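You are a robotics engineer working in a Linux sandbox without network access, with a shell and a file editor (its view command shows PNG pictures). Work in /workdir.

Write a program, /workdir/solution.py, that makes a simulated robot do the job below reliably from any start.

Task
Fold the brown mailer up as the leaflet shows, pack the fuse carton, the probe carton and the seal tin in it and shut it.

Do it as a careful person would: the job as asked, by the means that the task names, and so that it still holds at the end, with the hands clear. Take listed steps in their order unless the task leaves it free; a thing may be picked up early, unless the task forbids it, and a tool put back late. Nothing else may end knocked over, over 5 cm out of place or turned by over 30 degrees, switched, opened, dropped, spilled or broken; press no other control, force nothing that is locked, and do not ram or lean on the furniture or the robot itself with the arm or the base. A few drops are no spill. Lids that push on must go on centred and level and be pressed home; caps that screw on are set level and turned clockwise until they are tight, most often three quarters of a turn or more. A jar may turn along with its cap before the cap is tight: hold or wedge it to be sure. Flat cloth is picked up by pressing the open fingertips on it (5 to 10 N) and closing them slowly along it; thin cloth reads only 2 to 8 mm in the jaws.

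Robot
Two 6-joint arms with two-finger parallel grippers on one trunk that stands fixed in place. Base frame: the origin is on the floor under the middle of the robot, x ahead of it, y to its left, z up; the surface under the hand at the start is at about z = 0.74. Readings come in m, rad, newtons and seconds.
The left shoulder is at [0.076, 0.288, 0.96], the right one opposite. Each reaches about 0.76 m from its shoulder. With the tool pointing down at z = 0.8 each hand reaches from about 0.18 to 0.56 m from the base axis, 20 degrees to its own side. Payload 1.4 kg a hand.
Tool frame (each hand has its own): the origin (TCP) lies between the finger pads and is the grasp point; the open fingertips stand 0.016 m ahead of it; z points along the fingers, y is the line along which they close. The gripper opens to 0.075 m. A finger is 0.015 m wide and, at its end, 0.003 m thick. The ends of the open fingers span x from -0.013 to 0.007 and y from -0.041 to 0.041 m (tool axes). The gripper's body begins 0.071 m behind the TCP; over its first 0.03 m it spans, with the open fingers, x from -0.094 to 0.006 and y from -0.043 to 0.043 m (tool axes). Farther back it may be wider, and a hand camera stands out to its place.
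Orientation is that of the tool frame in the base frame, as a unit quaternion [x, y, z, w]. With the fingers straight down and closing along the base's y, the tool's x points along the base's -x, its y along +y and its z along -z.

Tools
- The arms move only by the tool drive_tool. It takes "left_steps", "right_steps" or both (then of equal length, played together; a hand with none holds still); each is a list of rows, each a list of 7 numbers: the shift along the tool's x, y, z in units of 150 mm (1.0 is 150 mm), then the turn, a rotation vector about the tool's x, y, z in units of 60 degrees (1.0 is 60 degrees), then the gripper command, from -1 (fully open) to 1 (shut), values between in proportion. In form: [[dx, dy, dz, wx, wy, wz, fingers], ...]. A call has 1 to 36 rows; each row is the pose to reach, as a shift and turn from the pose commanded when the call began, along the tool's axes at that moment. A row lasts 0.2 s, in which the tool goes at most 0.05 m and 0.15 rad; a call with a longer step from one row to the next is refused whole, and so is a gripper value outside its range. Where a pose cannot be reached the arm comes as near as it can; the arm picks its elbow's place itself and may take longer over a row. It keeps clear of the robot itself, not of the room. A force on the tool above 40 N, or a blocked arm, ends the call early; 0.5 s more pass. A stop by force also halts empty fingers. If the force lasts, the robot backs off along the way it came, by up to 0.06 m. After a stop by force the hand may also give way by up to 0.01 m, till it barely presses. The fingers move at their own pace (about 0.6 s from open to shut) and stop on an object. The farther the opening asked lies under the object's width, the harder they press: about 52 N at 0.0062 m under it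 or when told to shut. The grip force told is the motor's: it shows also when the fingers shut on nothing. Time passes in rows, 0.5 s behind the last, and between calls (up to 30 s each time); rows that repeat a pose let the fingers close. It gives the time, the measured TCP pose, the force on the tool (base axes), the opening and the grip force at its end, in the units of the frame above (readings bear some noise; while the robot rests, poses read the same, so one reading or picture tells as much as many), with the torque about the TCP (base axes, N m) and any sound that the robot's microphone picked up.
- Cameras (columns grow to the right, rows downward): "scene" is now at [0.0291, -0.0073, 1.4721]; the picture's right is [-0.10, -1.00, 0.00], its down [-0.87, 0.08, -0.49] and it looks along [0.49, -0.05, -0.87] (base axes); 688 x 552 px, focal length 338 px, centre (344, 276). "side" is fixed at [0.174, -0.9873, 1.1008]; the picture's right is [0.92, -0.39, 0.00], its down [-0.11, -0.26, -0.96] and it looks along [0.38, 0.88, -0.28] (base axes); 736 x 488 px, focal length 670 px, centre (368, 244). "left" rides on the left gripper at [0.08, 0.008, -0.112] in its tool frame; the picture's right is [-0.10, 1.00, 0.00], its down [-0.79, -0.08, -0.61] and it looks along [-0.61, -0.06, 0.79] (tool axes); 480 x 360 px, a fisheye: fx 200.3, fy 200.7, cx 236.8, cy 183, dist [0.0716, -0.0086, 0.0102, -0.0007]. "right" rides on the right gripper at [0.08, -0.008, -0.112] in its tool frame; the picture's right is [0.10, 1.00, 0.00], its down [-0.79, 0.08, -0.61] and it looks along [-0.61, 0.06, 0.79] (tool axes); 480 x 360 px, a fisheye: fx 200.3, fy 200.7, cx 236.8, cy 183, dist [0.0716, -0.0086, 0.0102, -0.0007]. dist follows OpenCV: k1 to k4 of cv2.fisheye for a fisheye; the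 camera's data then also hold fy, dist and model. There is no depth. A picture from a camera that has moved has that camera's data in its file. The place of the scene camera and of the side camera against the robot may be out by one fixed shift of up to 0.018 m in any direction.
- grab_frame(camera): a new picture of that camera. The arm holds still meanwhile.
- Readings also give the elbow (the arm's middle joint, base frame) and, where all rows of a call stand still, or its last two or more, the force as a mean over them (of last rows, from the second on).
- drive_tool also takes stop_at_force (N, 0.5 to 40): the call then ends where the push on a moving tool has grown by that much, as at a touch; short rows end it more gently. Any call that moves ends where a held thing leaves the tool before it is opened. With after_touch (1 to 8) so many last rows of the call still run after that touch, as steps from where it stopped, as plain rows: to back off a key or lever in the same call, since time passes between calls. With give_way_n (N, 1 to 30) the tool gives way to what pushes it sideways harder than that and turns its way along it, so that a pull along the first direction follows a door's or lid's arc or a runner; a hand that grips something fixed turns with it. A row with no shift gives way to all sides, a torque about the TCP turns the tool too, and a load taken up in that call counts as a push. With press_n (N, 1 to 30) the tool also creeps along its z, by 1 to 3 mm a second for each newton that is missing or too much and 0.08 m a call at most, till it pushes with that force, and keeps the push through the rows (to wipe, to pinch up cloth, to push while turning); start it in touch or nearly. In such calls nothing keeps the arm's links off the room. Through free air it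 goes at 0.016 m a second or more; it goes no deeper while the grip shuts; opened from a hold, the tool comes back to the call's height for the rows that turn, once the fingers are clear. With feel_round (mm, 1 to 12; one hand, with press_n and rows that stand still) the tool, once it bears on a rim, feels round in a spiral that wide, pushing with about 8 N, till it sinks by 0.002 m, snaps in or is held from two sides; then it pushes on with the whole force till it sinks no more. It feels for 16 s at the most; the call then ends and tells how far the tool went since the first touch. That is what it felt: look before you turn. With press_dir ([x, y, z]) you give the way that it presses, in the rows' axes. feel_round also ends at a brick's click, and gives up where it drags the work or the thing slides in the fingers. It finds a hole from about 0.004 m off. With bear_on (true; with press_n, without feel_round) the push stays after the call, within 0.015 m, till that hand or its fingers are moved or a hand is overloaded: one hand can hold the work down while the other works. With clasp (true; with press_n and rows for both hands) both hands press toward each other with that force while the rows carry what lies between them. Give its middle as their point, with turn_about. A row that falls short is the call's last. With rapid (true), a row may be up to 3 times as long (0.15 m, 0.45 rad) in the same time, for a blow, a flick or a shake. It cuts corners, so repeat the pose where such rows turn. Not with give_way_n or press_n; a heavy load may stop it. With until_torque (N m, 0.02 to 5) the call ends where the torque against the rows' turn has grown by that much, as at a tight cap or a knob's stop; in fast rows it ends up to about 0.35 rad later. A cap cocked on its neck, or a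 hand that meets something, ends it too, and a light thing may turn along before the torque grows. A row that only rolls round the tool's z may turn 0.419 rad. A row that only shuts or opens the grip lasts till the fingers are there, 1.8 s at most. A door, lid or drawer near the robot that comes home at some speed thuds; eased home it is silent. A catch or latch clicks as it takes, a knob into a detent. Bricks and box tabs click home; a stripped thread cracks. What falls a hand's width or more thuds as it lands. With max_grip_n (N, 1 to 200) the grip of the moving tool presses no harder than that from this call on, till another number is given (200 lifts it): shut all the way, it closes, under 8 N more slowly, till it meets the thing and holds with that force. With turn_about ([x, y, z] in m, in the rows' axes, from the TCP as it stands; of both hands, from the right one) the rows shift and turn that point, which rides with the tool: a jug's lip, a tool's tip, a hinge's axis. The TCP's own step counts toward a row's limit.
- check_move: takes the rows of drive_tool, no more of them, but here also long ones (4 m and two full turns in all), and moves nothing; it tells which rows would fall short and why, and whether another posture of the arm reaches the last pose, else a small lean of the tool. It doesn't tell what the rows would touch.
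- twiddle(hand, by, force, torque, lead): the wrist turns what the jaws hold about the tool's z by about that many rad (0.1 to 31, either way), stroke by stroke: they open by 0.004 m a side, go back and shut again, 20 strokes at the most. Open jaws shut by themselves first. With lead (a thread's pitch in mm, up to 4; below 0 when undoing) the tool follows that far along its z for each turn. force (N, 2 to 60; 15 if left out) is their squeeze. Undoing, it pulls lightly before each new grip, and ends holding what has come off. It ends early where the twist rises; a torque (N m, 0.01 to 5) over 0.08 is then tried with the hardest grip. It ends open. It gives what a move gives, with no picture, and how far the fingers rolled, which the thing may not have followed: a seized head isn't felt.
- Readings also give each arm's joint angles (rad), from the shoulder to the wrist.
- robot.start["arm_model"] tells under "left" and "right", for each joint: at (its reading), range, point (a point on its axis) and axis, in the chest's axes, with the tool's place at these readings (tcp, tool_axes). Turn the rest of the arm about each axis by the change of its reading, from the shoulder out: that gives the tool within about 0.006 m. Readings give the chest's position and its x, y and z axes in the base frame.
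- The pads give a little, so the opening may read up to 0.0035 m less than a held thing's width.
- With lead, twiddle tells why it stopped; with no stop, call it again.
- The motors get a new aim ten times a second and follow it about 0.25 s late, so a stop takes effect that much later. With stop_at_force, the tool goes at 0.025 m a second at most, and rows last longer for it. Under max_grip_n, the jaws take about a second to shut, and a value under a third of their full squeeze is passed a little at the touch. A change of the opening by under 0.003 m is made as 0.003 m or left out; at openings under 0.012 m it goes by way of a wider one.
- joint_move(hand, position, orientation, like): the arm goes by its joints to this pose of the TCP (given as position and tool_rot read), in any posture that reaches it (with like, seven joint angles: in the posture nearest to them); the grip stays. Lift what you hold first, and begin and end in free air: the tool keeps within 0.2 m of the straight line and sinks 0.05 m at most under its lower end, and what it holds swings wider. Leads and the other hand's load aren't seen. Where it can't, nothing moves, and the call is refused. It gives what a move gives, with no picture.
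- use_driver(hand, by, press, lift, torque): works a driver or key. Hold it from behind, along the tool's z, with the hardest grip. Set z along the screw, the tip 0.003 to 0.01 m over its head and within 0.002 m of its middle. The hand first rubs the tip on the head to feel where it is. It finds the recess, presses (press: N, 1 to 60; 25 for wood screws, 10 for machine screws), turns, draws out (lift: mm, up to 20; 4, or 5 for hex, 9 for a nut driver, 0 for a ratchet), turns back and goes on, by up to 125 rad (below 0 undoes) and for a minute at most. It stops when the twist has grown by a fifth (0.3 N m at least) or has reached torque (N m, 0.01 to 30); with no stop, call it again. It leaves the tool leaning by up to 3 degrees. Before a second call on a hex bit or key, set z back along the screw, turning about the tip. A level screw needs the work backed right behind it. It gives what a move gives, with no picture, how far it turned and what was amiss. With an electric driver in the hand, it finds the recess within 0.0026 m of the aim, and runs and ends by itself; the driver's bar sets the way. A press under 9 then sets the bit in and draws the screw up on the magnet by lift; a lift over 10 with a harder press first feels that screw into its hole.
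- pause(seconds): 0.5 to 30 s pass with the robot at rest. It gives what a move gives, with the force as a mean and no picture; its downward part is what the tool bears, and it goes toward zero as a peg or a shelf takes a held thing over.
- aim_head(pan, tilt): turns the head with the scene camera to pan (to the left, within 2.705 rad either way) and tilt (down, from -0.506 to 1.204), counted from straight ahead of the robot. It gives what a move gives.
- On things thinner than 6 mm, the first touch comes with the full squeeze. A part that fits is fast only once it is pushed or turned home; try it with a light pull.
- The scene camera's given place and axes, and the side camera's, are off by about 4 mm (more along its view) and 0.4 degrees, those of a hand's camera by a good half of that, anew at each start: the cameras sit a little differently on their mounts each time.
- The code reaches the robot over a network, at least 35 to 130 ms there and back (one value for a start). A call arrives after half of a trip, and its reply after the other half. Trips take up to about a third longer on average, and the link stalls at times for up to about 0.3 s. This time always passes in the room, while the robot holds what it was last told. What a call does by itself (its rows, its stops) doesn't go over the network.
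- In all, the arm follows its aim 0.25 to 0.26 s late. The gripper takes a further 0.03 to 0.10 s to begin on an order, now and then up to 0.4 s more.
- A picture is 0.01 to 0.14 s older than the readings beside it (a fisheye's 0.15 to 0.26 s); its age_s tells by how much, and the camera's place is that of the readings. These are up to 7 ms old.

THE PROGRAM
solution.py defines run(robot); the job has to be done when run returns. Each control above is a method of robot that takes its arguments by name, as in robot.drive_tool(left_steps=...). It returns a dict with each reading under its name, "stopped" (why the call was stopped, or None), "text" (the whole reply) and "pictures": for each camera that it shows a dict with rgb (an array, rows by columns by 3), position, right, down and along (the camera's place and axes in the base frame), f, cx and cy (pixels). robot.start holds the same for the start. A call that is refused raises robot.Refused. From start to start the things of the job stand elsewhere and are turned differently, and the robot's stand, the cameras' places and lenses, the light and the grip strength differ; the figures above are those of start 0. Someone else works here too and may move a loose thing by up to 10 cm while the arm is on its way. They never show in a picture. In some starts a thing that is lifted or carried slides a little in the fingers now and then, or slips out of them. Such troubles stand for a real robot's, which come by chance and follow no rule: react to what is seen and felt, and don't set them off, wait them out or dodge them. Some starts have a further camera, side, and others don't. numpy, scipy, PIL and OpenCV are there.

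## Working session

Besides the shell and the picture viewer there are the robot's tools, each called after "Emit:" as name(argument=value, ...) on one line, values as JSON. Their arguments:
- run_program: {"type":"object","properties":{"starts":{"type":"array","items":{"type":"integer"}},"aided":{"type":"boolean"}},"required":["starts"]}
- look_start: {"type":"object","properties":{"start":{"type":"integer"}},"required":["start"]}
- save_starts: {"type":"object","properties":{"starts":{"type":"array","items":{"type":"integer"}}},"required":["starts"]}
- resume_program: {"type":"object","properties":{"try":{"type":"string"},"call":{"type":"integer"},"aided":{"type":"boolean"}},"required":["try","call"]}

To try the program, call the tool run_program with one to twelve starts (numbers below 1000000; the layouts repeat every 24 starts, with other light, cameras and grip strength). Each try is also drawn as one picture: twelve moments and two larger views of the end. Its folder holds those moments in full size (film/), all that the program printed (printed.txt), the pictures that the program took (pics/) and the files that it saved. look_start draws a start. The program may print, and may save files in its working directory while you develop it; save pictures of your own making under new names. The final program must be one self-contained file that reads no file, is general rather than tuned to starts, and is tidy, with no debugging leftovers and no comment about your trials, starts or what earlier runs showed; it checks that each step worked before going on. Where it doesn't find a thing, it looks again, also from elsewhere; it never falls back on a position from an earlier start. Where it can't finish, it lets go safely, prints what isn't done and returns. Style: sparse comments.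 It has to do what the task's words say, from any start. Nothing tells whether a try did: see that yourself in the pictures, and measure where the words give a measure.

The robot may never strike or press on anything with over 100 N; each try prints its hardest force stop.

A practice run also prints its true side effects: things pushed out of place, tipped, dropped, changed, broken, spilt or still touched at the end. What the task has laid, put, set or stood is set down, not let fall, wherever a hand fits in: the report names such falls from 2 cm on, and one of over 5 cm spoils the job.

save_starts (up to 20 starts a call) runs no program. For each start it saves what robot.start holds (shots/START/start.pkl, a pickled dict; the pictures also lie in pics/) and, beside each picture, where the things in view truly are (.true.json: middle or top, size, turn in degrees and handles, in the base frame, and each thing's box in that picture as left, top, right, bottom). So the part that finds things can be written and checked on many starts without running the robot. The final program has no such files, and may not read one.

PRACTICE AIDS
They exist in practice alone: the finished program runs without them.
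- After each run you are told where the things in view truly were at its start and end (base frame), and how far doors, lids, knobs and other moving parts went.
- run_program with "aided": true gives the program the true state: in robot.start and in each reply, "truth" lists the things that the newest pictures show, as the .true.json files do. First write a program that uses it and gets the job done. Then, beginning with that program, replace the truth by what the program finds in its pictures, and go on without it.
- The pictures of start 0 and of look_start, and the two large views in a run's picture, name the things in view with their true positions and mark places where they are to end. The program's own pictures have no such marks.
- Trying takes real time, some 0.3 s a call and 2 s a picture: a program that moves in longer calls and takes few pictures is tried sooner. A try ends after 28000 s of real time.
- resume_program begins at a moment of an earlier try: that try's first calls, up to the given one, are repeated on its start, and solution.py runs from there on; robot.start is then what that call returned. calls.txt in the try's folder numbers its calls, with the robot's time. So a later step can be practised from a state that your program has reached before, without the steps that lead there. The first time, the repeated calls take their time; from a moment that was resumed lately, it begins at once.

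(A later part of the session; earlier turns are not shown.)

View /workdir/pics/tables.png

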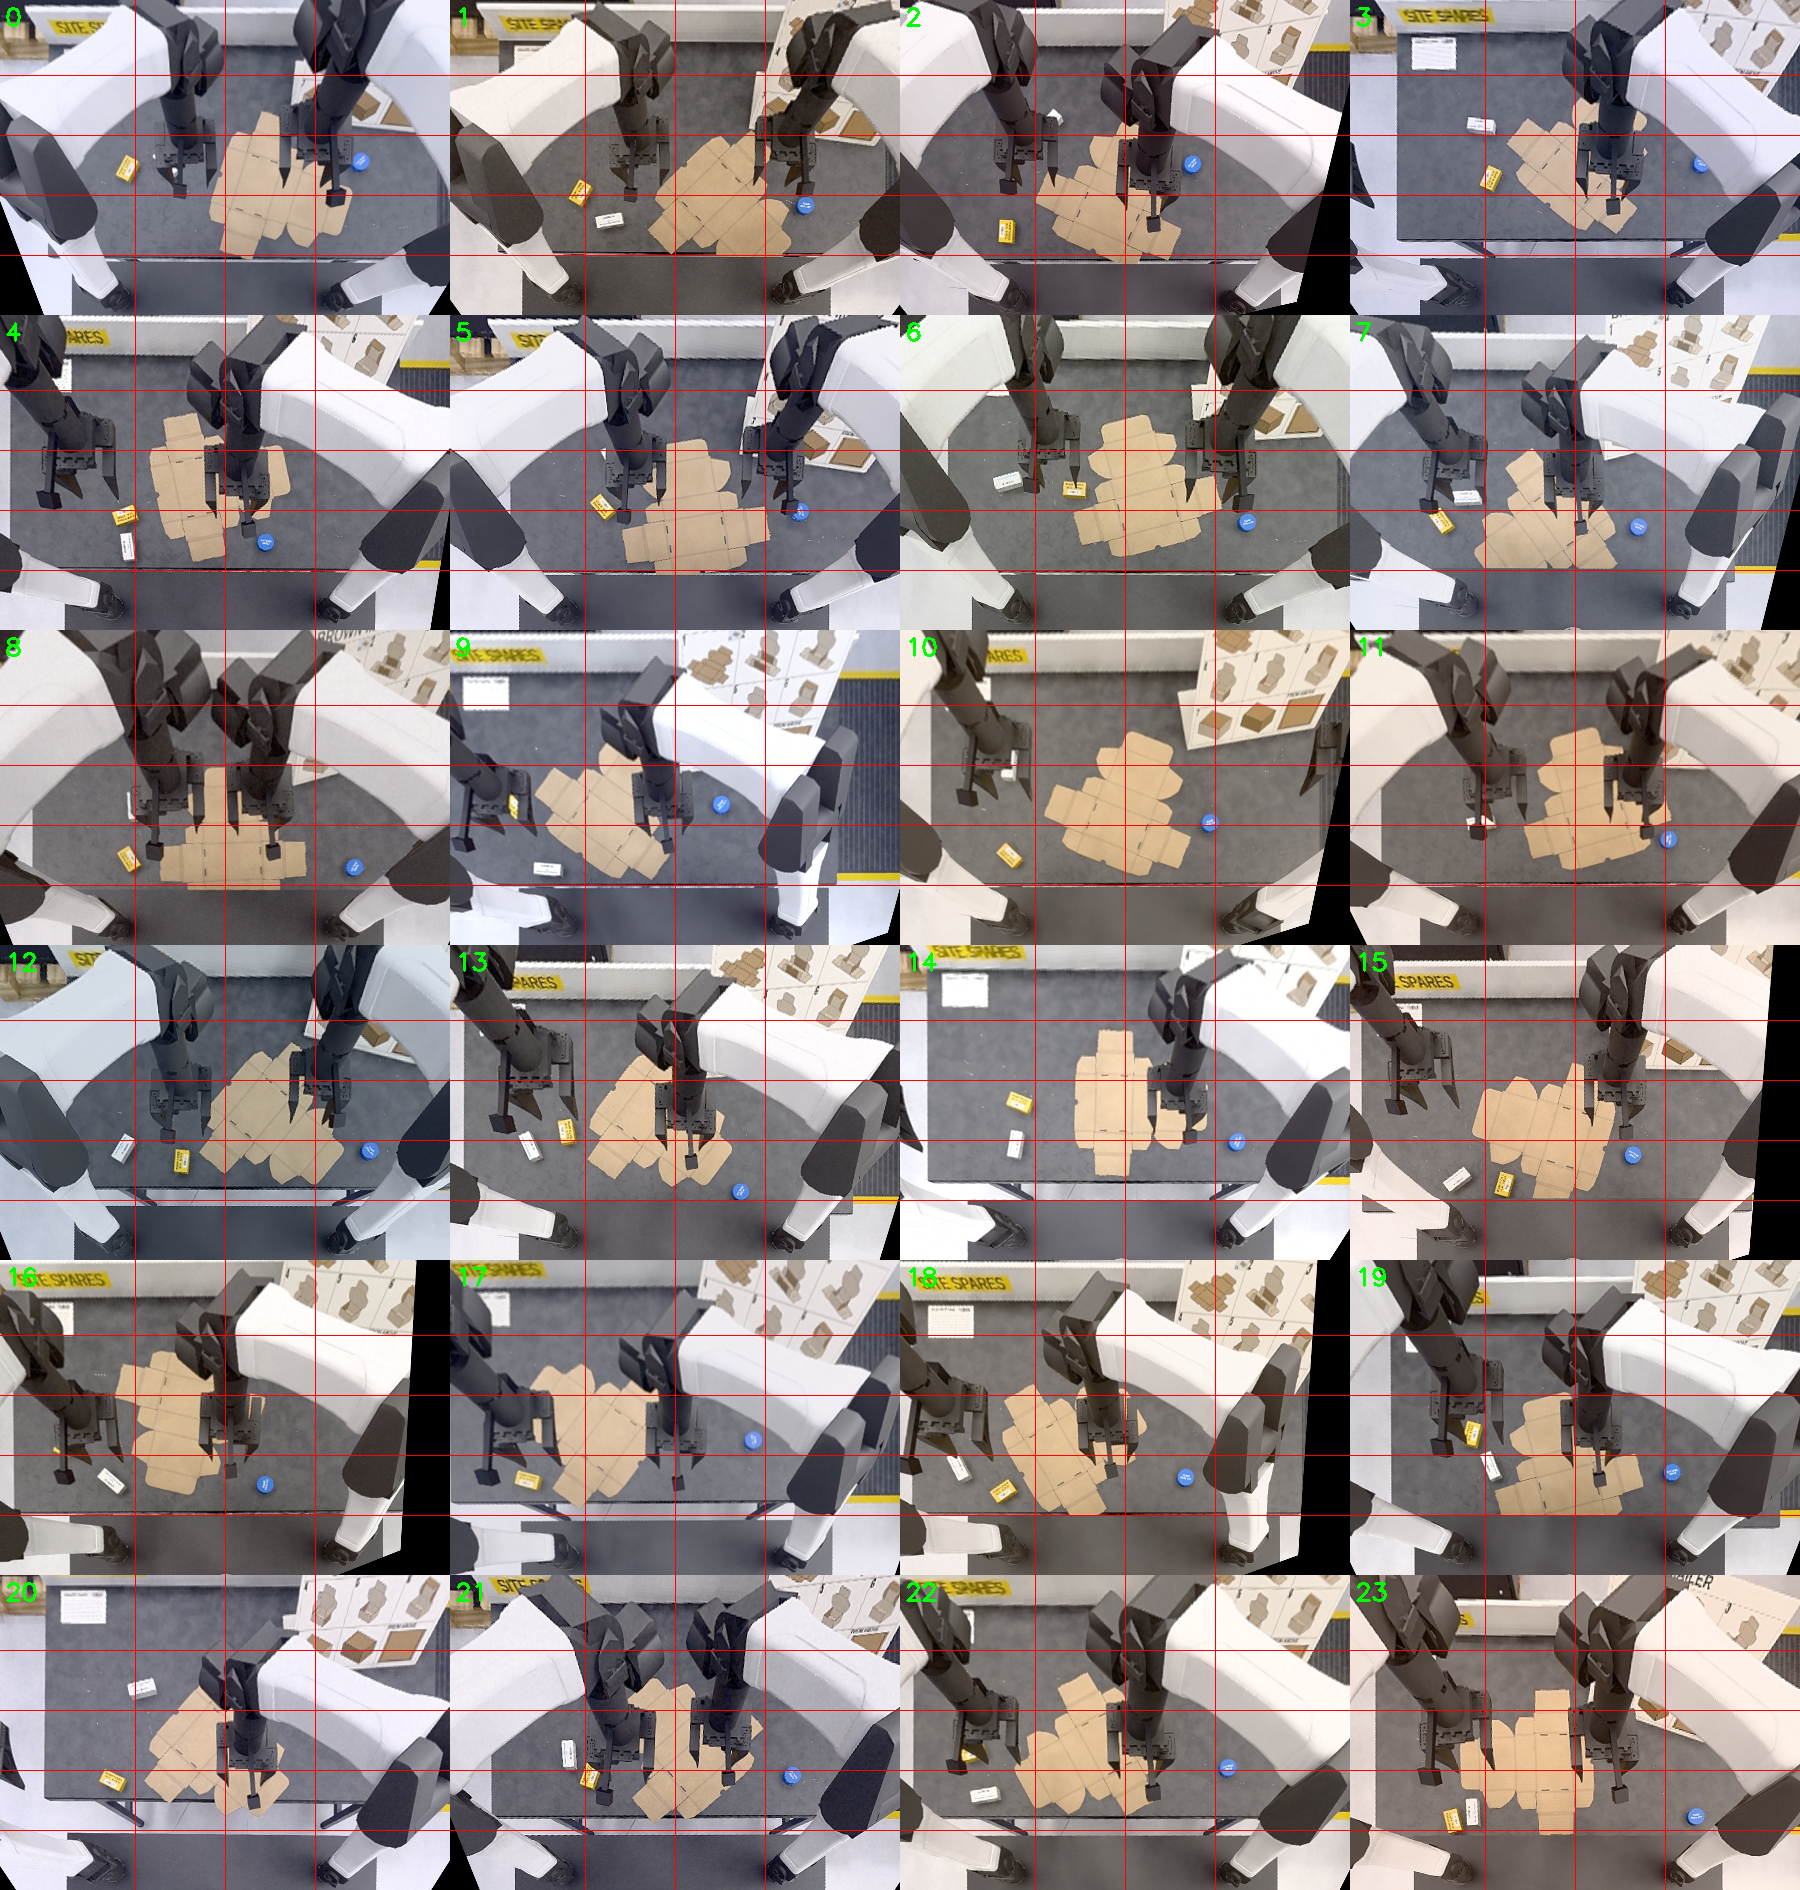

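```bash
cd /workdir
cat > dev/lib0.py <<'E'
import numpy as np, cv2, time, pickle
from scipy.spatial.transform import Rotation as Rot, Slerp
np.set_printoptions(precision=4,suppress=True,linewidth=200)
TABLE=0.74
def rotv(v): return Rot.from_rotvec(v).as_matrix()
def rx(d): return rotv([np.radians(d),0,0])
def ry(d): return rotv([0,np.radians(d),0])
def rz(d): return rotv([0,0,np.radians(d)])
def logr(R): return Rot.from_matrix(R).as_rotvec()
DOWN=np.diag([-1.,1,-1])
def unit(v): v=np.asarray(v,float); return v/np.linalg.norm(v)
def frame(z,x=None,y=None):
    z=unit(z)
    if x is not None:
        x=unit(np.asarray(x,float)-z*(z@np.asarray(x,float))); return np.column_stack([x,np.cross(z,x),z])
    y=unit(np.asarray(y,float)-z*(z@np.asarray(y,float))); return np.column_stack([np.cross(y,z),y,z])
class Kin:
    J=[0,1,3,4,5,6]
    def __init__(s,m,chest=(0,0,.96)):
        s.at=np.array(m['at'])[s.J]; s.P=np.array(m['point'])[s.J]+chest; A=np.array(m['axis'])[s.J]; s.A=A/np.linalg.norm(A,axis=1)[:,None]
        s.lim=np.array(m['range'])[s.J]; s.tcp=np.array(m['tcp'])+chest; s.R=Rot.from_matrix(np.array(m['tool_axes']).T).as_matrix()
    def fk(s,q,full=False):
        R=np.eye(3);t=np.zeros(3);ps=[];As=[]
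        for i in range(6):
            a=R@s.A[i];p=R@s.P[i]+t;ps.append(p);As.append(a)
            Q=cv2.Rodrigues(a*(q[i]-s.at[i]))[0];R=Q@R;t=Q@(t-p)+p
        if full: return R@s.tcp+t,R@s.R,np.array(ps),np.array(As)
        return R@s.tcp+t,R@s.R
    def ik(s,p,R,q=None,n=60):
        q=np.array(s.at if q is None else q,float)
        for _ in range(n):
            p0,R0,ps,As=s.fk(q,True)
            e=np.r_[p-p0,.2*cv2.Rodrigues(R@R0.T)[0].ravel()]
            if e@e<1e-9: break
            J=np.vstack([np.cross(As,p0-ps).T,.2*As.T])
            d=J.T@np.linalg.solve(J@J.T+1e-4*np.eye(6),e); d*=min(1,.4/(abs(d).max()+1e-9))
            q=np.clip(q+d,s.lim[:,0],s.lim[:,1])
        return q,np.linalg.norm(e)
class Bot:
    def __init__(s,robot,cmd=None):
        s.r=robot; s.last=robot.start; s.cmd={}; s.g={}
        for h in('left','right'):
            s.cmd[h]=s.pose(h); s.g[h]=s.last[h+'_width']
        if cmd: s.cmd,s.g=cmd
        s.log=[]; s.n=0
    def pose(s,h): return np.array(s.last[h+'_position'],float),Rot.from_quat(s.last[h+'_tool_rot']).as_matrix()
    def path(s,h,way,v,w):
        p0,R0=s.cmd[h];g0=s.g[h];out=[]
        for wp in way:
            p=p0 if wp[0] is None else np.array(wp[0],float);R=R0 if len(wp)<2 or wp[1] is None else wp[1];g=g0 if len(wp)<3 or wp[2] is None else wp[2]
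            d=logr(R0.T@R);n=max(1,int(np.ceil(max(np.linalg.norm(p-p0)/(v*.2),np.linalg.norm(d)/(w*.2))-1e-6)))
            for i in range(1,n+1): out.append((p0+(p-p0)*i/n,R0@rotv(d*i/n),g0+(g-g0)*i/n))
            p0,R0,g0=p,R,g
        return out
    def move(s,left=None,right=None,v=.2,w=.7,hold=0,**kw):
        P={h:s.path(h,way,v,w) for h,way in(('left',left),('right',right)) if way}
        n=max(map(len,P.values()))+hold
        for h in P: P[h]+=[P[h][-1]]*(n-len(P[h]))
        for i in range(0,n,36):
            a={}
            for h in P:
                p0,R0=s.cmd[h]
                a[h+'_steps']=[[*map(float,R0.T@(p-p0)/.15),*map(float,logr(R0.T@R)/(np.pi/3)),float(np.clip(1-2*g/.075,-1,1))] for p,R,g in P[h][i:i+36]]
            s.last=s.r.drive_tool(**a,**kw); s.n+=1
            for h in P:
                p,R,g=P[h][i:i+36][-1]; s.cmd[h]=(p,R); s.g[h]=g
            s.log.append(({h:s.cmd[h] for h in s.cmd},{k:v for k,v in s.last.items() if k not in('pictures','truth')}))
            if s.last['stopped']:
                print('STOPPED',s.last['stopped'])
                for h in P: s.cmd[h]=s.pose(h)
                break
        return s.last
    def say(s,tag='',hs=('left','right')):
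        for h in hs:
            p,R=s.pose(h);pc,Rc=s.cmd[h]
            print(f'[{s.n}] {tag} {h[0]} p',np.round(p*1000,1),'lag',np.round((p-pc)*1000,1),np.round(np.degrees(logr(R@Rc.T)),1),'F',s.last[h+'_force'],'w',s.last[h+'_width'])
    def pic(s,cam):
        r=s.r.grab_frame(camera=cam); s.n+=1; s.last=r
        s.log.append(({h:s.cmd[h] for h in s.cmd},r)); s.truth={t['name'].replace('brown mailer ',''):t for t in r.get('truth',[])} if isinstance(r.get('truth'),list) else {t['name'].replace('brown mailer ',''):t for t in (r.get('truth') or {}).get('things',[])}
        return r['pictures'][cam]
    def angles(s,tag='',cam='scene'):
        s.pic(cam);T=s.truth;b=T.get('brown mailer',{})
        print(f'[{s.n}]',tag,'box',b.get('centre'),b.get('yaw'),b.get('tilt'),{k:round(t['now']) for k,t in T.items() if 'now' in t and abs(t['now'])>.6})
        return T
    def save(s): pickle.dump(s.log,open('log.pkl','wb'))
E
cat > solution.py <<'E'
import sys; sys.path.insert(0,'/workdir/dev')
from lib0 import *
def run(robot):
    print([m for m in dir(robot) if not m.startswith('_')])
    b=Bot(robot)
    r=b.move(left=[([.30,.15,.92],DOWN)],right=[([.30,-.15,.92],DOWN)])
    print(r['text']); print(r.keys(), list(r['pictures']), str(r.get('truth'))[:300])
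    b.say()
    # views of the grippers
    b.move(left=[([.36,.10,.90],frame([.3,-1,-.1],x=[0,0,1.]))],right=[([.36,-.10,.90],frame([0,0,-1],x=[-1,0,0]))]); b.say()
    for c in('left','right','scene','side'): b.pic(c)
    b.move(right=[([.36,-.06,.90],frame([0,0,-1],x=[0,-1,0]))]); b.say()
    for c in('left','side'): b.pic(c)
    b.move(right=[(None,None,0)],hold=3); b.say()
    for c in('left','right','side'): b.pic(c)
    b.move(left=[([.30,.25,.95],DOWN)],right=[([.25,-.25,.80],DOWN)]); b.say()
    r=b.move(right=[([.25,-.25,.74],DOWN)],v=.03,stop_at_force=5); print(r['text']); b.say()
    r=b.move(right=[(None,)],hold=2); b.say()
    for c in('right','side'): b.pic(c)
    r=b.move(right=[(None,)],hold=5,press_n=6); print(r['text']); b.say()
    r=b.move(right=[(None,)],hold=2); b.say()
    r=robot.check_move(right_steps=[[0,0,-1,0,0,0,1]]); print(r)
    b.move(right=[([.25,-.25,.85],DOWN)]); b.say()
    b.angles()
    b.save()
E
```

```text
(no output)
```

Emit:
run_program(starts=[10], aided=true)

```text
start 10: the program ran to its end; ended at 23 s after 23 calls; force stops 0; side effects: none; picture: runs/003_start10/film.png
truly, at the start (base frame, m): brown mailer middle [0.389, 0.022, 0.741], turned -112.0 degrees; fuse carton middle [0.289, 0.376, 0.748], turned 46.0 degrees; brown mailer inside top [0.393, 0.021, 0.743], turned -112.0 degrees; probe carton middle [0.585, 0.377, 0.75], turned 176.0 degrees; seal tin middle [0.393, -0.28, 0.748], turned -73.0 degrees; brown mailer left front ear middle [0.347, 0.171, 0.741], turned to -0.0 degrees (shut 90.0, open 0.0); brown mailer left inner wall middle [0.465, 0.214, 0.741], turned to 0.0 degrees (shut 90.0, open 0.0); brown mailer left wall top middle [0.452, 0.18, 0.741], turned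 to 0.0 degrees (shut 90.0, open 0.0); brown mailer left outer wall middle [0.438, 0.145, 0.741], turned to 0.0 degrees (shut 90.0, open 0.0); brown mailer front wall middle [0.3, 0.057, 0.741], turned to 0.0 degrees (shut 90.0, open 0.0); brown mailer left back ear middle [0.522, 0.101, 0.741], turned to 0.0 degrees (shut 90.0, open 0.0); brown mailer right inner wall middle [0.313, -0.17, 0.741], turned to 0.0 degrees (shut 90.0, open 0.0); brown mailer back wall middle [0.478, -0.013, 0.741], turned to -0.0 degrees (shut 90.0, open 0.0); brown mailer right wall top middle [0.326, -0.136, 0.741], turned to 0.0 degrees (shut 90.0, open 0.0); brown mailer right back ear middle [0.431, -0.127, 0.741], turned to 0.0 degrees (shut 90.0, open 0.0); brown mailer right front ear middle [0.256, -0.057, 0.741], turned to -0.0 degrees (shut 90.0, open 0.0)
truly, at the end (base frame, m): brown mailer middle [0.389, 0.022, 0.741], turned -112.0 degrees; fuse carton middle [0.289, 0.376, 0.748], turned 46.0 degrees; brown mailer inside top [0.393, 0.021, 0.743], turned -112.0 degrees; probe carton middle [0.585, 0.377, 0.75], turned 176.0 degrees; seal tin middle [0.393, -0.28, 0.748], turned -73.0 degrees; brown mailer right inner wall middle [0.313, -0.17, 0.741], turned to 0.0 degrees (shut 90.0, open 0.0); brown mailer right wall top middle [0.326, -0.136, 0.741], turned to 0.0 degrees (shut 90.0, open 0.0); brown mailer right outer wall middle [0.34, -0.101, 0.741], turned to 0.0 degrees (shut 90.0, open 0.0); brown mailer right front ear middle [0.256, -0.057, 0.741], turned to -0.0 degrees (shut 90.0, open 0.0); brown mailer right back ear middle [0.431, -0.127, 0.741], turned to 0.0 degrees (shut 90.0, open 0.0); brown mailer left front ear middle [0.347, 0.171, 0.741],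 turned to -0.0 degrees (shut 90.0, open 0.0); brown mailer left inner wall middle [0.465, 0.214, 0.741], turned to 0.0 degrees (shut 90.0, open 0.0); brown mailer left wall top middle [0.452, 0.18, 0.741], turned to 0.0 degrees (shut 90.0, open 0.0); brown mailer left outer wall middle [0.438, 0.145, 0.741], turned to 0.0 degrees (shut 90.0, open 0.0); brown mailer front wall middle [0.3, 0.057, 0.741], turned to 0.0 degrees (shut 90.0, open 0.0); brown mailer right lid wing middle [0.524, -0.152, 0.741], turned to 0.0 degrees (shut 90.0, open 0.0)
truly, parts that move: brown mailer left front ear turns from 90 (shut) to 0 (open) degrees: -0 at the start, -0 to -0 on the way, -0 at the end; brown mailer left inner wall turns from 90 (shut) to 0 (open) degrees: 0 at the start, 0 to 0 on the way, 0 at the end; brown mailer left wall top turns from 90 (shut) to 0 (open) degrees: 0 at the start, 0 to 0 on the way, 0 at the end; brown mailer left outer wall turns from 90 (shut) to 0 (open) degrees: 0 at the start, 0 to 0 on the way, 0 at the end; brown mailer front wall turns from 90 (shut) to 0 (open) degrees: 0 at the start, 0 to 0 on the way, 0 at the end; brown mailer left back ear turns from 90 (shut) to 0 (open) degrees: 0 at the start, 0 to 0 on the way, 0 at the end; brown mailer right inner wall turns from 90 (shut) to 0 (open) degrees: 0 at the start, 0 to 0 on the way, 0 at the end; brown mailer back wall turns from 90 (shut) to 0 (open) degrees: -0 at the start, -0 to -0 on the way, -0 at the end
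], 'handles': [[0.303, -0.194, 0.741]], 'moves': 'turns', 'axis': [-0.93, 0.37, 0.0], 'pivot': [0.325, -0.139, 0.741], 'now': 0.0, 'shut_open': [90.0, 0.0]}, {'name': 'brown mailer right wall top', 'centre': [0.326, -0.136, 0.741], 'moves': 'turns', 'axis': [-0.93, 0.37, 0.0], 'pivot': [0.328, -0.132, 0.741], 'now': 0.0, 'shut_open': [90.0, 0.0]}, {'name': 'brown mailer right outer wall', 'centre': [0.34, -0.101, 0.741], 'moves': 'turns', 'axis': [-0.93, 0.37, 0.0], 'pivot': [0.353, -0.069, 0.741], 'now': 0.0, 'shut_open': [90.0, 0.0]}, {'name': 'brown mailer right front ear', 'centre': [0.256, -0.057, 0.741], 'handles': [[0.252, -0.079, 0.741]], 'moves': 'turns', 'axis': [-0.93, 0.37, 0.0], 'pivot': [0.264, -0.031, 0.741], 'now': -0.0, 'shut_open': [90.0, 0.0]}, {'name': 'brown mailer right back ear', 'centre': [0.431, -0.127, 0.741], 'handles': [[0.42, -0.145, 0.741]], 'moves': 'turns', 'axis': [-0.93, 0.37, 0.0], 'pivot': [0.443, -0.102, 0.741], 'now': 0.0, 'shut_open': [90.0, 0.0]}, {'name': 'brown mailer left front ear', 'centre': [0.347, 0.171, 0.741], 'handles': [[0.358, 0.19, 0.741]], 'moves': 'turns', 'axis': [0.93, -0.37, 0.0], 'pivot': [0.334, 0.146, 0.741], 'now': -0.0, 'shut_open': [90.0, 0.0]}, {'name': 'brown mailer left inner wall', 'centre': [0.465, 0.214, 0.741], 'handles': [[0.475, 0.238, 0.741]], 'moves': 'turns', 'axis': [0.93, -0.37, 0.0], 'pivot': [0.453, 0.183, 0.741], 'now': 0.0, 'shut_open': [90.0, 0.0]}, {'name': 'brown mailer left wall top', 'centre': [0.452, 0.18, 0.741], 'moves': 'turns', 'axis': [0.93, -0.37, 0.0], 'pivot': [0.45, 0.177, 0.741], 'now': 0.0, 'shut_open': [90.0, 0.0]}, {'name': 'brown mailer left outer wall', 'centre': [0.438, 0.145, 0.741], 'moves': 'turns', 'axis': [0.93, -0.37, 0.0], 'pivot': [0.425, 0.113, 0.741], 'now':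 0.0, 'shut_open': [90.0, 0.0]}, {'name': 'brown mailer right lid wing', 'centre': [0.524, -0.152, 0.741], 'handles': [[0.526, -0.181, 0.741]], 'moves': 'turns', 'axis': [-0.93, 0.37, 0.0], 'pivot': [0.531, -0.128, 0.741], 'now': 0.0, 'shut_open': [90.0, 0.0]}, {'name': 'brown mailer front wall', 'centre': [0.3, 0.057, 0.741], 'moves': 'turns', 'axis': [0.37, 0.93, 0.0], 'pivot': [0.332, 0.045, 0.741], 'now': 0.0, 'shut_open': [90.0, 0.0]}], 'pictures': {}}
[21]  l p [314.5 257.2 972.7] lag [14.5  7.2 22.7] [ 10.2  -7.2 -11.2] F [1.0, 1.2, 0.0] w 0.0751
[21]  r p [ 250.  -250.4  860.7] lag [ 0.  -0.4 10.7] [-0.2  0.1 -0. ] F [0.5, 0.4, -1.3] w 0.0
[22]  box [0.389, 0.022, 0.741] -112.0 0 {}
```

```bash
cd /workdir; ls runs/003_start10 runs/003_start10/pics; cut -c1-700 runs/003_start10/printed.txt | grep -v "joint angles\|elbow\|chest\|torque"; cat runs/003_start10/calls.txt | cut -c1-150 | head -30
```

```text
runs/003_start10:
calls.txt
film
film.png
log.pkl
pics
printed.txt
solution.py

runs/003_start10/pics:
000_left.json
000_left.png
000_right.json
000_right.png
000_scene.json
000_scene.png
000_side.json
000_side.png
004_left.json
004_left.png
005_right.json
005_right.png
006_scene.json
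006_scene.png
007_side.json
007_side.png
009_left.json
009_left.png
010_side.json
010_side.png
013_left.json
013_left.png
014_right.json
014_right.png
015_side.json
015_side.png
020_right.json
020_right.png
021_side.json
021_side.png
026_scene.json
026_scene.png
['Refused', 'start']
time_s: 2.2
left_position: [0.3001, 0.15, 0.9248]
left_tool_rot: [0.001, 1.0, -0.001, 0.003]
left_force: [-1.0, 0.7, 1.0]
left_width: 0.0751
left_gripper_force: 0.0
right_position: [0.2985, -0.1505, 0.9193]
right_tool_rot: [-0.003, 1.0, -0.001, -0.002]
right_force: [-2.1, -1.5, -1.0]
right_width: 0.0751
right_gripper_force: 0.1
left joints allow a turn about the tool's z of: [2.618, -1.571]
right joints allow a turn about the tool's z of: [1.571, -2.618]
head pan, tilt: [0.304, 1.04]
[1]  l p [300.1 150.  924.8] lag [0.1 0.  4.8] [-0.1 -0.3 -0.1] F [-1.0, 0.7, 1.0] w 0.0751
[1]  r p [ 298.5 -150.5  919.3] lag [-1.5 -0.5 -0.7] [-0.1  0.2  0.3] F [-2.1, -1.5, -1.0] w 0.0751
[2]  l p [353.6 109.6 903.4] lag [-6.4  9.6  3.4] [ 10.9  -8.2 -11.3] F [1.0, 1.0, 1.0] w 0.0751
[2]  r p [ 361.1 -100.6  900.9] lag [ 1.1 -0.6  0.9] [ 0.2 -0.2  0.2] F [-1.7, -1.2, 0.6] w 0.0751
[7]  l p [353.5 109.6 903.3] lag [-6.5  9.6  3.3] [ 10.9  -8.2 -11.3] F [0.1, 0.5, 0.8] w 0.0751
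[7]  r p [360.9 -60.4 897.9] lag [ 0.9 -0.4 -2.1] [-0.1  0.2 -0.6] F [-0.8, 0.3, 0.1] w 0.0751
[10]  l p [353.4 109.5 903.2] lag [-6.6  9.5  3.2] [ 10.9  -8.2 -11.3] F [0.6, -0.7, 0.7] w 0.0751
[10]  r p [360.2 -59.7 898.3] lag [ 0.2  0.3 -1.7] [-0.2  0.1 -0.5] F [1.3, 1.0, -0.6] w 0.0
[14]  l p [314.7 257.4 972.7] lag [14.7  7.4 22.7] [ 10.2  -7.4 -11.2] F [1.8, -0.9, 1.3] w 0.0751
[14]  r p [ 249.8 -250.2  799.3] lag [-0.2 -0.2 -0.7] [-0.2  0.1  0.5] F [0.9, 1.5, -0.1] w 0.0
time_s: 18.2
left_position: [0.3146, 0.2573, 0.9727]
left_tool_rot: [0.097, 0.989, 0.089, 0.063]
left_force: [0.7, -0.1, 0.1]
left_width: 0.0751
left_gripper_force: 0.2
right_position: [0.2511, -0.2496, 0.7557]
right_tool_rot: [-0.002, 1.0, -0.001, 0.004]
right_force: [0.5, -0.7, 1.3]
right_width: 0.0
right_gripper_force: 40.1
right hand out of reach, approached as far as the arm can: row 9 (row 9: the arm would meet the robot's body; short by 0.008 m and 0.0 rad)
right joints allow a turn about the tool's z of: [1.92, -2.094]
head pan, tilt: [0.304, 1.04]
[15]  l p [314.6 257.3 972.7] lag [14.6  7.3 22.7] [ 10.2  -7.2 -11.2] F [0.7, -0.1, 0.1] w 0.0751
[15]  r p [ 251.1 -249.6  755.7] lag [ 1.1  0.4 15.7] [-0.1 -0.5  0.2] F [0.5, -0.7, 1.3] w 0.0
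[16]  l p [314.6 257.3 972.7] lag [14.6  7.3 22.7] [ 10.2  -7.2 -11.2] F [0.5, -0.2, -0.3] w 0.0751
[16]  r p [ 251.1 -249.6  755.7] lag [ 1.1  0.4 15.7] [-0.1 -0.5  0.2] F [0.3, 0.4, 0.9] w 0.0
time_s: 20.5
left_position: [0.3145, 0.2572, 0.9727]
left_tool_rot: [0.097, 0.989, 0.089, 0.063]
left_force: [0.6, -0.3, -0.3]
left_width: 0.0751
left_gripper_force: 0.0
right_position: [0.2511, -0.2496, 0.7556]
right_tool_rot: [-0.002, 1.0, -0.001, 0.004]
right_force: [-0.1, 0.0, 2.1]
right_width: 0.0
right_gripper_force: 40.8
right hand out of reach, approached as far as the arm can: row 1 (row 1: the arm would meet the robot's body; short by 0.0 m and 0.0 rad)
right joints allow a turn about the tool's z of: [1.92, -2.094]
head pan, tilt: [0.304, 1.04]
[19]  l p [314.5 257.2 972.7] lag [14.5  7.2 22.7] [ 10.2  -7.2 -11.2] F [0.6, -0.3, -0.3] w 0.0751
[19]  r p [ 251.1 -249.6  755.6] lag [ 1.1  0.4 15.6] [-0.1 -0.5  0.2] F [-0.1, 0.0, 2.1] w 0.0
[20]  l p [314.5 257.2 972.7] lag [14.5  7.2 22.7] [ 10.2  -7.2 -11.2] F [-0.2, 0.8, 1.2] w 0.0751
[20]  r p [ 251.1 -249.6  755.6] lag [ 1.1  0.4 15.6] [-0.1 -0.5  0.2] F [0.2, 0.5, 2.7] w 0.0
{'stopped': None, 'text': 'every row is in reach', 'every row is in reach': '', 'truth': [{'name': 'brown mailer', 'centre': [0.389, 0.022, 0.741], 'size': [0.196, 0.123, 0.003], 'yaw': -112.0, 'tilt': 0, 'foot_top_z': [0.74, 0.743]}, {'name': 'fuse carton', 'centre': [0.289, 0.376, 0.748], 'size': [0.072, 0.044, 0.016], 'yaw': 46.0, 'tilt': 0, 'foot_top_z': [0.74, 0.756]}, {'name': 'brown mailer inside', 'top': [0.393, 0.021, 0.743], 'size': [0.152, 0.096], 'yaw': -112.0}, {'name': 'probe carton', 'centre': [0.585, 0.377, 0.75], 'size': [0.085, 0.036, 0.02], 'yaw': 176.0, 'tilt': 0, 'foot_top_z': [0.74, 0.76]}, {'name': 'seal tin', 'centre': [0.393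, -0.28, 0.748], 'size': [0.053, 0.053, 0.0
[21]  l p [314.5 257.2 972.7] lag [14.5  7.2 22.7] [ 10.2  -7.2 -11.2] F [1.0, 1.2, 0.0] w 0.0751
[21]  r p [ 250.  -250.4  860.7] lag [ 0.  -0.4 10.7] [-0.2  0.1 -0. ] F [0.5, 0.4, -1.3] w 0.0
[22]  box [0.389, 0.022, 0.741] -112.0 0 {}
1 2.2 s drive_tool
2 5.8 s drive_tool
3 5.9 s grab_frame
4 6.0 s grab_frame
5 6.2 s grab_frame
6 6.3 s grab_frame
7 9.3 s drive_tool
8 9.4 s grab_frame
9 9.5 s grab_frame
10 11.4 s drive_tool
11 11.5 s grab_frame
12 11.6 s grab_frame
13 11.7 s grab_frame
14 15.5 s drive_tool
15 18.2 s drive_tool
16 19.4 s drive_tool
17 19.5 s grab_frame
18 19.6 s grab_frame
19 20.5 s drive_tool
20 21.7 s drive_tool
21 21.8 s check_move
22 23.0 s drive_tool
23 23.1 s grab_frame
```

```bash
cd /workdir; cat > dev/mont.py <<'E'
import sys,glob
from PIL import Image,ImageDraw
import numpy as np
# mont.py run_glob cols width names...   name may be  007_side or 007_side:x0,y0,x1,y1
d=sorted(glob.glob('/workdir/runs/'+sys.argv[1]+'*'))[-1];cols=int(sys.argv[2]);w=int(sys.argv[3]);ims=[]
for n in sys.argv[4:]:
    n,_,c=n.partition(':')
    for f in sorted(glob.glob(f'{d}/pics/{n}*.png'))or sorted(glob.glob(f'{d}/{n}*.png')):
        im=Image.open(f).convert('RGB')
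        if c: im=im.crop(tuple(map(int,c.split(','))))
        im=Image.fromarray((255*(np.array(im)/255)**.7).astype('u1')).resize((w,int(w*im.height/im.width)),Image.LANCZOS)
        ImageDraw.Draw(im).text((3,3),f.split('/')[-1][:-4],fill=(255,0,0),font_size=16);ims.append(im)
h=max(i.height for i in ims);W=Image.new('RGB',(cols*w,h*((len(ims)+cols-1)//cols)))
for i,im in enumerate(ims):W.paste(im,(i%cols*w,i//cols*h))
W.save('/workdir/pics/m.png');print(d,len(ims),W.size)
E
python3 dev/mont.py 003 3 640 004_left 009_left 013_left 007_side:150,50,500,310 010_side:150,50,500,310 014_right
```

```text
/workdir/runs/003_start10 6 (1920, 960)
```

View /workdir/pics/m.png

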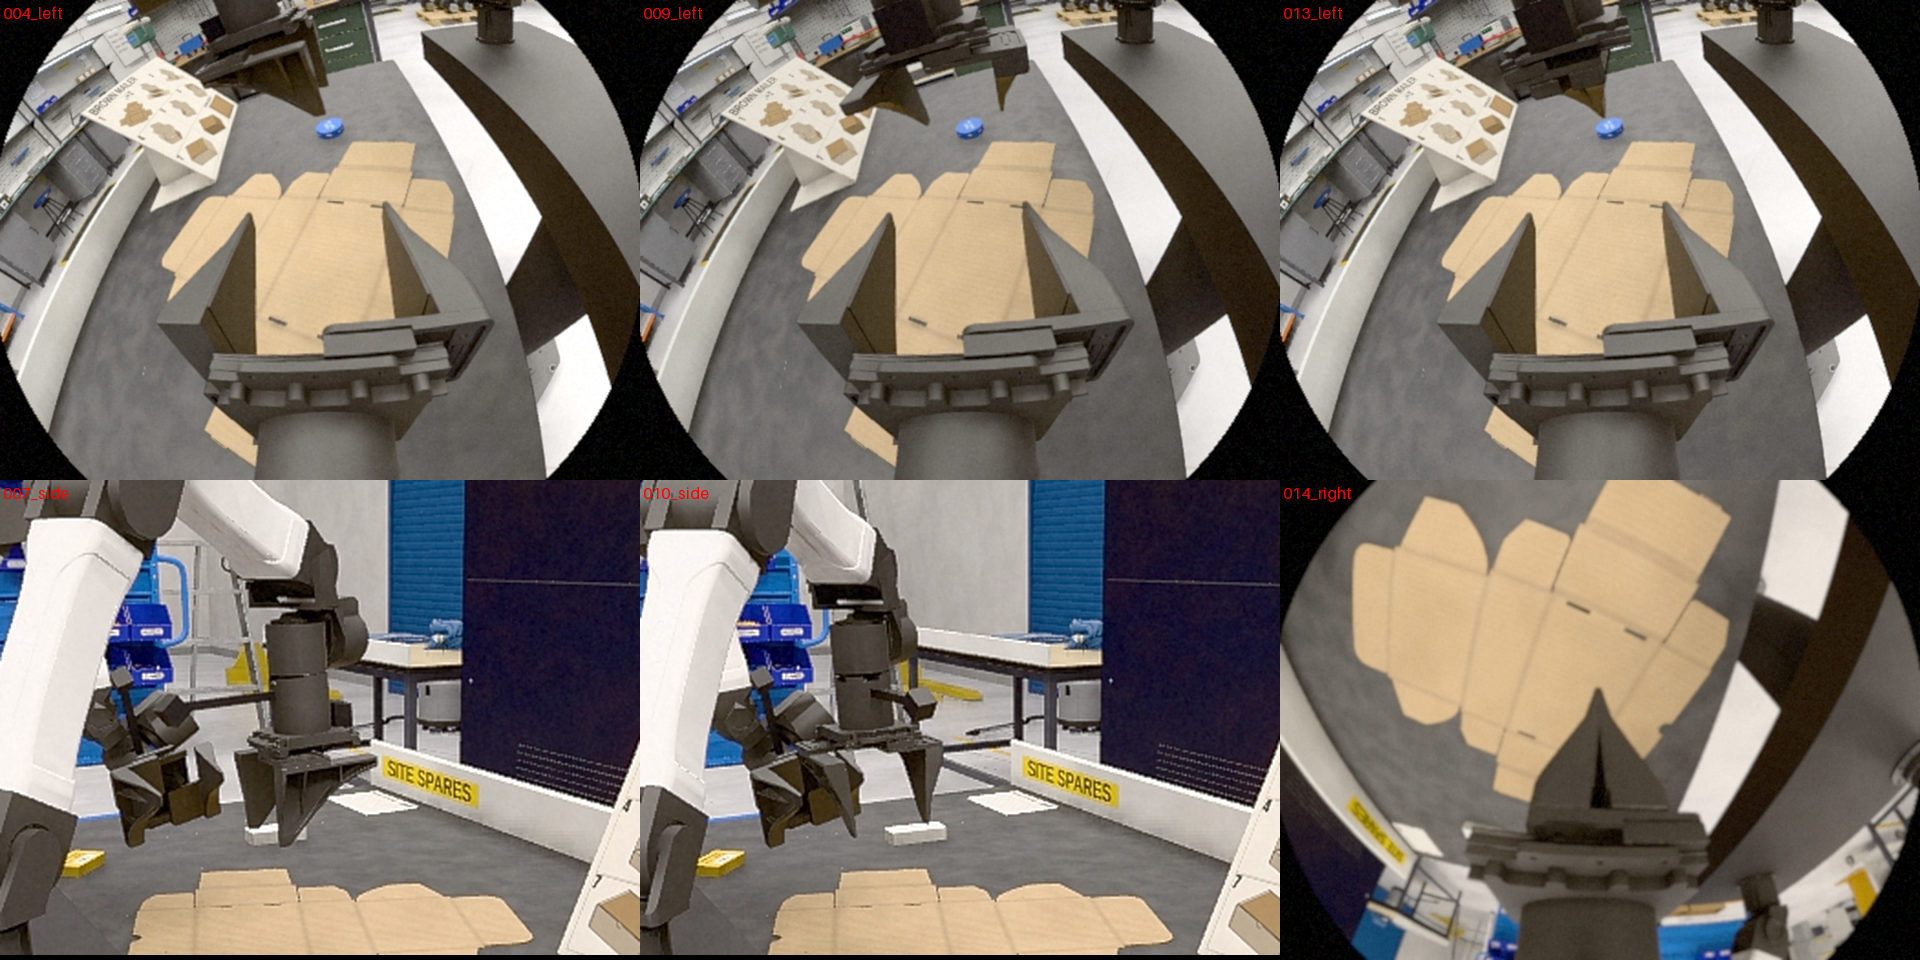

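```bash
cd /workdir
cat >> dev/lib0.py <<'E'
class Blank:
    def __init__(s,c,yaw): s.c=np.array([c[0],c[1],TABLE]); s.R=rz(yaw)
    def p(s,x,y,z=0): return s.c+s.R@np.array([x,y,z])/1000
    def d(s,x,y,z=0): return s.R@np.array([x,y,z],float)
def tip(p,R,t=(-.003,0,.016),g=None): return (np.array(p)-R@np.array(t),R,g)
def truth0(robot):
    T=robot.start['truth']; return {t['name'].replace('brown mailer ',''):t for t in T}
def sd(a): return np.sin(np.radians(a))
def cd(a): return np.cos(np.radians(a))
E
python3 - <<'E'
s=open('/workdir/dev/lib0.py').read()
s=s.replace("            if s.last['stopped']:","            for l in s.last['text'].split('\\n'):\n                if not any(k in l for k in('_position','_rot','_force:','_torque','_width','_joint','_elbow','chest','head pan','time_s','joints allow')): print('   !',l[:200])\n            if s.last['stopped']:")
open('/workdir/dev/lib0.py','w').write(s)
E
cat > solution.py <<'E'
import sys; sys.path.insert(0,'/workdir/dev')
from lib0 import *
def run(robot):
    b=Bot(robot); B=Blank((.389,.022),-112)
    RL=frame([.2,-.3,-1],x=[-1,1,0])
    R=frame(B.d(-sd(35),0,-cd(35)),x=B.d(0,-1,0))
    low=(-.003,.0375*np.sign(-R[2,1]),.016)
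    b.move(left=[tip(B.p(-60,0,80),RL,g=0),tip(B.p(-60,0,15),RL)],right=[tip(B.p(262,0,80),R,low),tip(B.p(262,0,15),R,low)]); b.say()
    for z in (9,6,3,0,-3,-6,-9):
        b.move(left=[tip(B.p(-60,0,z),RL)],right=[tip(B.p(262,0,max(z,-6)),R,low)],hold=2); b.say(z)
    b.pic('right'); b.pic('side')
    for x in range(256,228,-4):
        b.move(right=[tip(B.p(x,0,-4),R,low)],hold=2); b.say(x,['right'])
        if x in(240,232): b.pic('right'); b.angles(cam='side')
    for z in (0,4,8,14,20,30):
        b.move(right=[tip(B.p(232-(67-np.sqrt(67**2-z*z)),0,z),R,low)],hold=2); b.say(z,['right'])
        if z in(8,30): b.pic('right'); b.angles(cam='side')
    b.move(right=[tip(B.p(260,0,60),R,low)],hold=2); b.angles(cam='side')
    b.save()
E
```

```text
(no output)
```

Emit:
run_program(starts=[10], aided=true)

```text
start 10: the program ran to its end; ended at 30 s after 33 calls; force stops 0; side effects: spares box is still touched; picture: runs/004_start10/film.png
truly, at the start (base frame, m): brown mailer middle [0.389, 0.022, 0.741], turned -112.0 degrees; fuse carton middle [0.289, 0.376, 0.748], turned 46.0 degrees; brown mailer inside top [0.393, 0.021, 0.743], turned -112.0 degrees; probe carton middle [0.585, 0.377, 0.75], turned 176.0 degrees; seal tin middle [0.393, -0.28, 0.748], turned -73.0 degrees; brown mailer left front ear middle [0.347, 0.171, 0.741], turned to -0.0 degrees (shut 90.0, open 0.0); brown mailer left inner wall middle [0.465, 0.214, 0.741], turned to 0.0 degrees (shut 90.0, open 0.0); brown mailer left wall top middle [0.452, 0.18, 0.741], turned to 0.0 degrees (shut 90.0, open 0.0); brown mailer left outer wall middle [0.438, 0.145, 0.741], turned to 0.0 degrees (shut 90.0, open 0.0); brown mailer front wall middle [0.3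, 0.057, 0.741], turned to 0.0 degrees (shut 90.0, open 0.0); brown mailer left back ear middle [0.522, 0.101, 0.741], turned to 0.0 degrees (shut 90.0, open 0.0); brown mailer right inner wall middle [0.313, -0.17, 0.741], turned to 0.0 degrees (shut 90.0, open 0.0); brown mailer back wall middle [0.478, -0.013, 0.741], turned to -0.0 degrees (shut 90.0, open 0.0); brown mailer right wall top middle [0.326, -0.136, 0.741], turned to 0.0 degrees (shut 90.0, open 0.0); brown mailer right back ear middle [0.431, -0.127, 0.741], turned to 0.0 degrees (shut 90.0, open 0.0); brown mailer right front ear middle [0.256, -0.057, 0.741], turned to -0.0 degrees (shut 90.0, open 0.0)
truly, at the end (base frame, m): brown mailer middle [0.389, 0.022, 0.741], turned -112.0 degrees; fuse carton middle [0.289, 0.376, 0.748], turned 46.0 degrees; brown mailer inside top [0.393, 0.021, 0.743], turned -112.0 degrees; seal tin middle [0.393, -0.28, 0.748], turned -73.0 degrees; brown mailer left outer wall middle [0.438, 0.145, 0.741], turned to 0.0 degrees (shut 90.0, open 0.0); brown mailer right inner wall middle [0.313, -0.17, 0.741], turned to 0.0 degrees (shut 90.0, open 0.0); brown mailer left wall top middle [0.452, 0.18, 0.741], turned to -0.0 degrees (shut 90.0, open 0.0); brown mailer left front ear middle [0.347, 0.171, 0.741], turned to 0.0 degrees (shut 90.0, open 0.0); brown mailer left back ear middle [0.522, 0.101, 0.741], turned to 0.0 degrees (shut 90.0, open 0.0); brown mailer right wall top middle [0.326, -0.136, 0.741], turned to 0.0 degrees (shut 90.0, open 0.0); brown mailer front wall middle [0.301, 0.057, 0.741], turned to 0.0 degrees (shut 90.0, open 0.0); brown mailer back wall middle [0.478, -0.013, 0.741], turned to 0.0 degrees (shut 90.0, open 0.0); brown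 mailer left inner wall middle [0.465, 0.214, 0.741], turned to -0.0 degrees (shut 90.0, open 0.0); brown mailer right outer wall middle [0.34, -0.101, 0.741], turned to -0.0 degrees (shut 90.0, open 0.0); brown mailer right front ear middle [0.256, -0.057, 0.742], turned to -0.0 degrees (shut 90.0, open 0.0); brown mailer right back ear middle [0.431, -0.127, 0.741], turned to -0.0 degrees (shut 90.0, open 0.0)
truly, parts that move: brown mailer left front ear turns from 90 (shut) to 0 (open) degrees: -0 at the start, -0 to -0 on the way, 0 at the end; brown mailer left inner wall turns from 90 (shut) to 0 (open) degrees: 0 at the start, 0 to 0 on the way, -0 at the end; brown mailer left wall top turns from 90 (shut) to 0 (open) degrees: 0 at the start, 0 to 0 on the way, -0 at the end; brown mailer left outer wall turns from 90 (shut) to 0 (open) degrees: 0 at the start, 0 to 0 on the way, 0 at the end; brown mailer front wall turns from 90 (shut) to 0 (open) degrees: 0 at the start, 0 to 0 on the way, 0 at the end; brown mailer left back ear turns from 90 (shut) to 0 (open) degrees: 0 at the start, 0 to 0 on the way, 0 at the end; brown mailer right inner wall turns from 90 (shut) to 0 (open) degrees: 0 at the start, 0 to 0 on the way, 0 at the end; brown mailer back wall turns from 90 (shut) to 0 (open) degrees: -0 at the start, -0 to -0 on the way, 0 at the end
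8.2  774.8] lag [-1.6 -7.6  4.2] [-0.7  1.1 -1.3] F [-2.8, -8.1, 12.6] w 0.0751
   ! left_mean force: [-1.98, 1.93, 8.19]
   ! right_mean force: [-4.04, -11.57, 18.23]
[13] 248 r p [ 298.7 -197.5  774.5] lag [ -2.7 -10.7   3.9] [-1.3  1.6 -1.7] F [-3.6, -11.6, 17.0] w 0.0751
   ! left_mean force: [-1.84, 1.72, 8.57]
   ! right_mean force: [-4.17, -13.13, 20.05]
[14] 244 r p [ 299.  -197.1  774.2] lag [ -3.9 -14.    3.6] [-1.8  1.8 -1.9] F [-4.4, -12.2, 19.5] w 0.0751
   ! left_mean force: [-2.11, 2.03, 8.86]
   ! right_mean force: [-4.94, -13.59, 20.3]
[15] 240 r p [ 299.2 -196.4  773.9] lag [ -5.2 -17.    3.3] [-2.9  2.3 -1.9] F [-4.6, -13.8, 20.4] w 0.0751
[17]  box [0.389, 0.022, 0.741] -112.0 0 {}
   ! left_mean force: [-2.13, 2.29, 8.97]
   ! right_mean force: [-5.11, -15.72, 23.14]
[18] 236 r p [ 299.5 -195.8  773.3] lag [ -6.4 -20.1   2.7] [-3.8  2.7 -2.1] F [-5.2, -14.4, 23.1] w 0.0751
   ! left_mean force: [-2.03, 1.93, 7.95]
   ! right_mean force: [-6.04, -17.8, 27.9]
[19] 232 r p [ 299.9 -194.9  772.8] lag [ -7.5 -22.9   2.2] [-4.5  3.1 -2.4] F [-6.2, -16.2, 26.4] w 0.0751
[21]  box [0.389, 0.022, 0.741] -112.0 0 {}
   ! left_mean force: [-2.52, 2.47, 9.46]
   ! right_mean force: [-4.24, -15.47, 20.46]
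[22] 0 r p [ 299.9 -194.6  772.8] lag [ -7.5 -22.6  -1.8] [-5.   3.2 -2.3] F [-3.3, -15.4, 20.0] w 0.0751
   ! left_mean force: [-2.52, 2.31, 10.06]
   ! right_mean force: [-2.93, -12.52, 13.94]
[23] 4 r p [ 299.8 -194.6  772.9] lag [ -7.6 -22.7  -5.7] [-5.1  3.2 -2.2] F [-3.6, -13.2, 14.3] w 0.0751
   ! left_mean force: [-2.53, 2.96, 10.14]
   ! right_mean force: [-0.19, -0.48, 0.26]
[24] 8 r p [ 306.2 -175.1  781. ] lag [-1.4 -3.5 -1.6] [-1.1  0.3 -0.1] F [-0.5, -0.4, 0.8] w 0.0751
[26]  box [0.389, 0.022, 0.741] -112.0 0 {}
   ! left_mean force: [-2.48, 2.26, 9.99]
   ! right_mean force: [0.32, -0.38, -1.28]
[27] 14 r p [ 306.6 -173.3  785.8] lag [-1.3 -2.7 -2.8] [-0.7  0.3 -0.1] F [-0.7, -0.3, -0.9] w 0.0751
   ! left_mean force: [-2.25, 2.28, 9.43]
   ! right_mean force: [0.12, -0.31, -1.2]
[28] 20 r p [ 307.7 -171.3  791.5] lag [-0.8 -2.1 -3.1] [-0.5  0.1 -0.1] F [-0.5, -0.7, -0.8] w 0.0751
   ! left_mean force: [-2.5, 1.82, 9.54]
   ! right_mean force: [0.1, -0.34, -1.36]
[29] 30 r p [ 308.9 -167.7  802.6] lag [-1.1 -2.3 -2. ] [-0.3  0.4 -0.1] F [-0.3, 0.1, -0.9] w 0.0751
[31]  box [0.389, 0.022, 0.741] -112.0 0 {}
   ! left_mean force: [-2.17, 2.0, 9.2]
   ! right_mean force: [0.55, 0.68, -0.93]
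[33]  box [0.389, 0.022, 0.741] -112.0 0 {}
```

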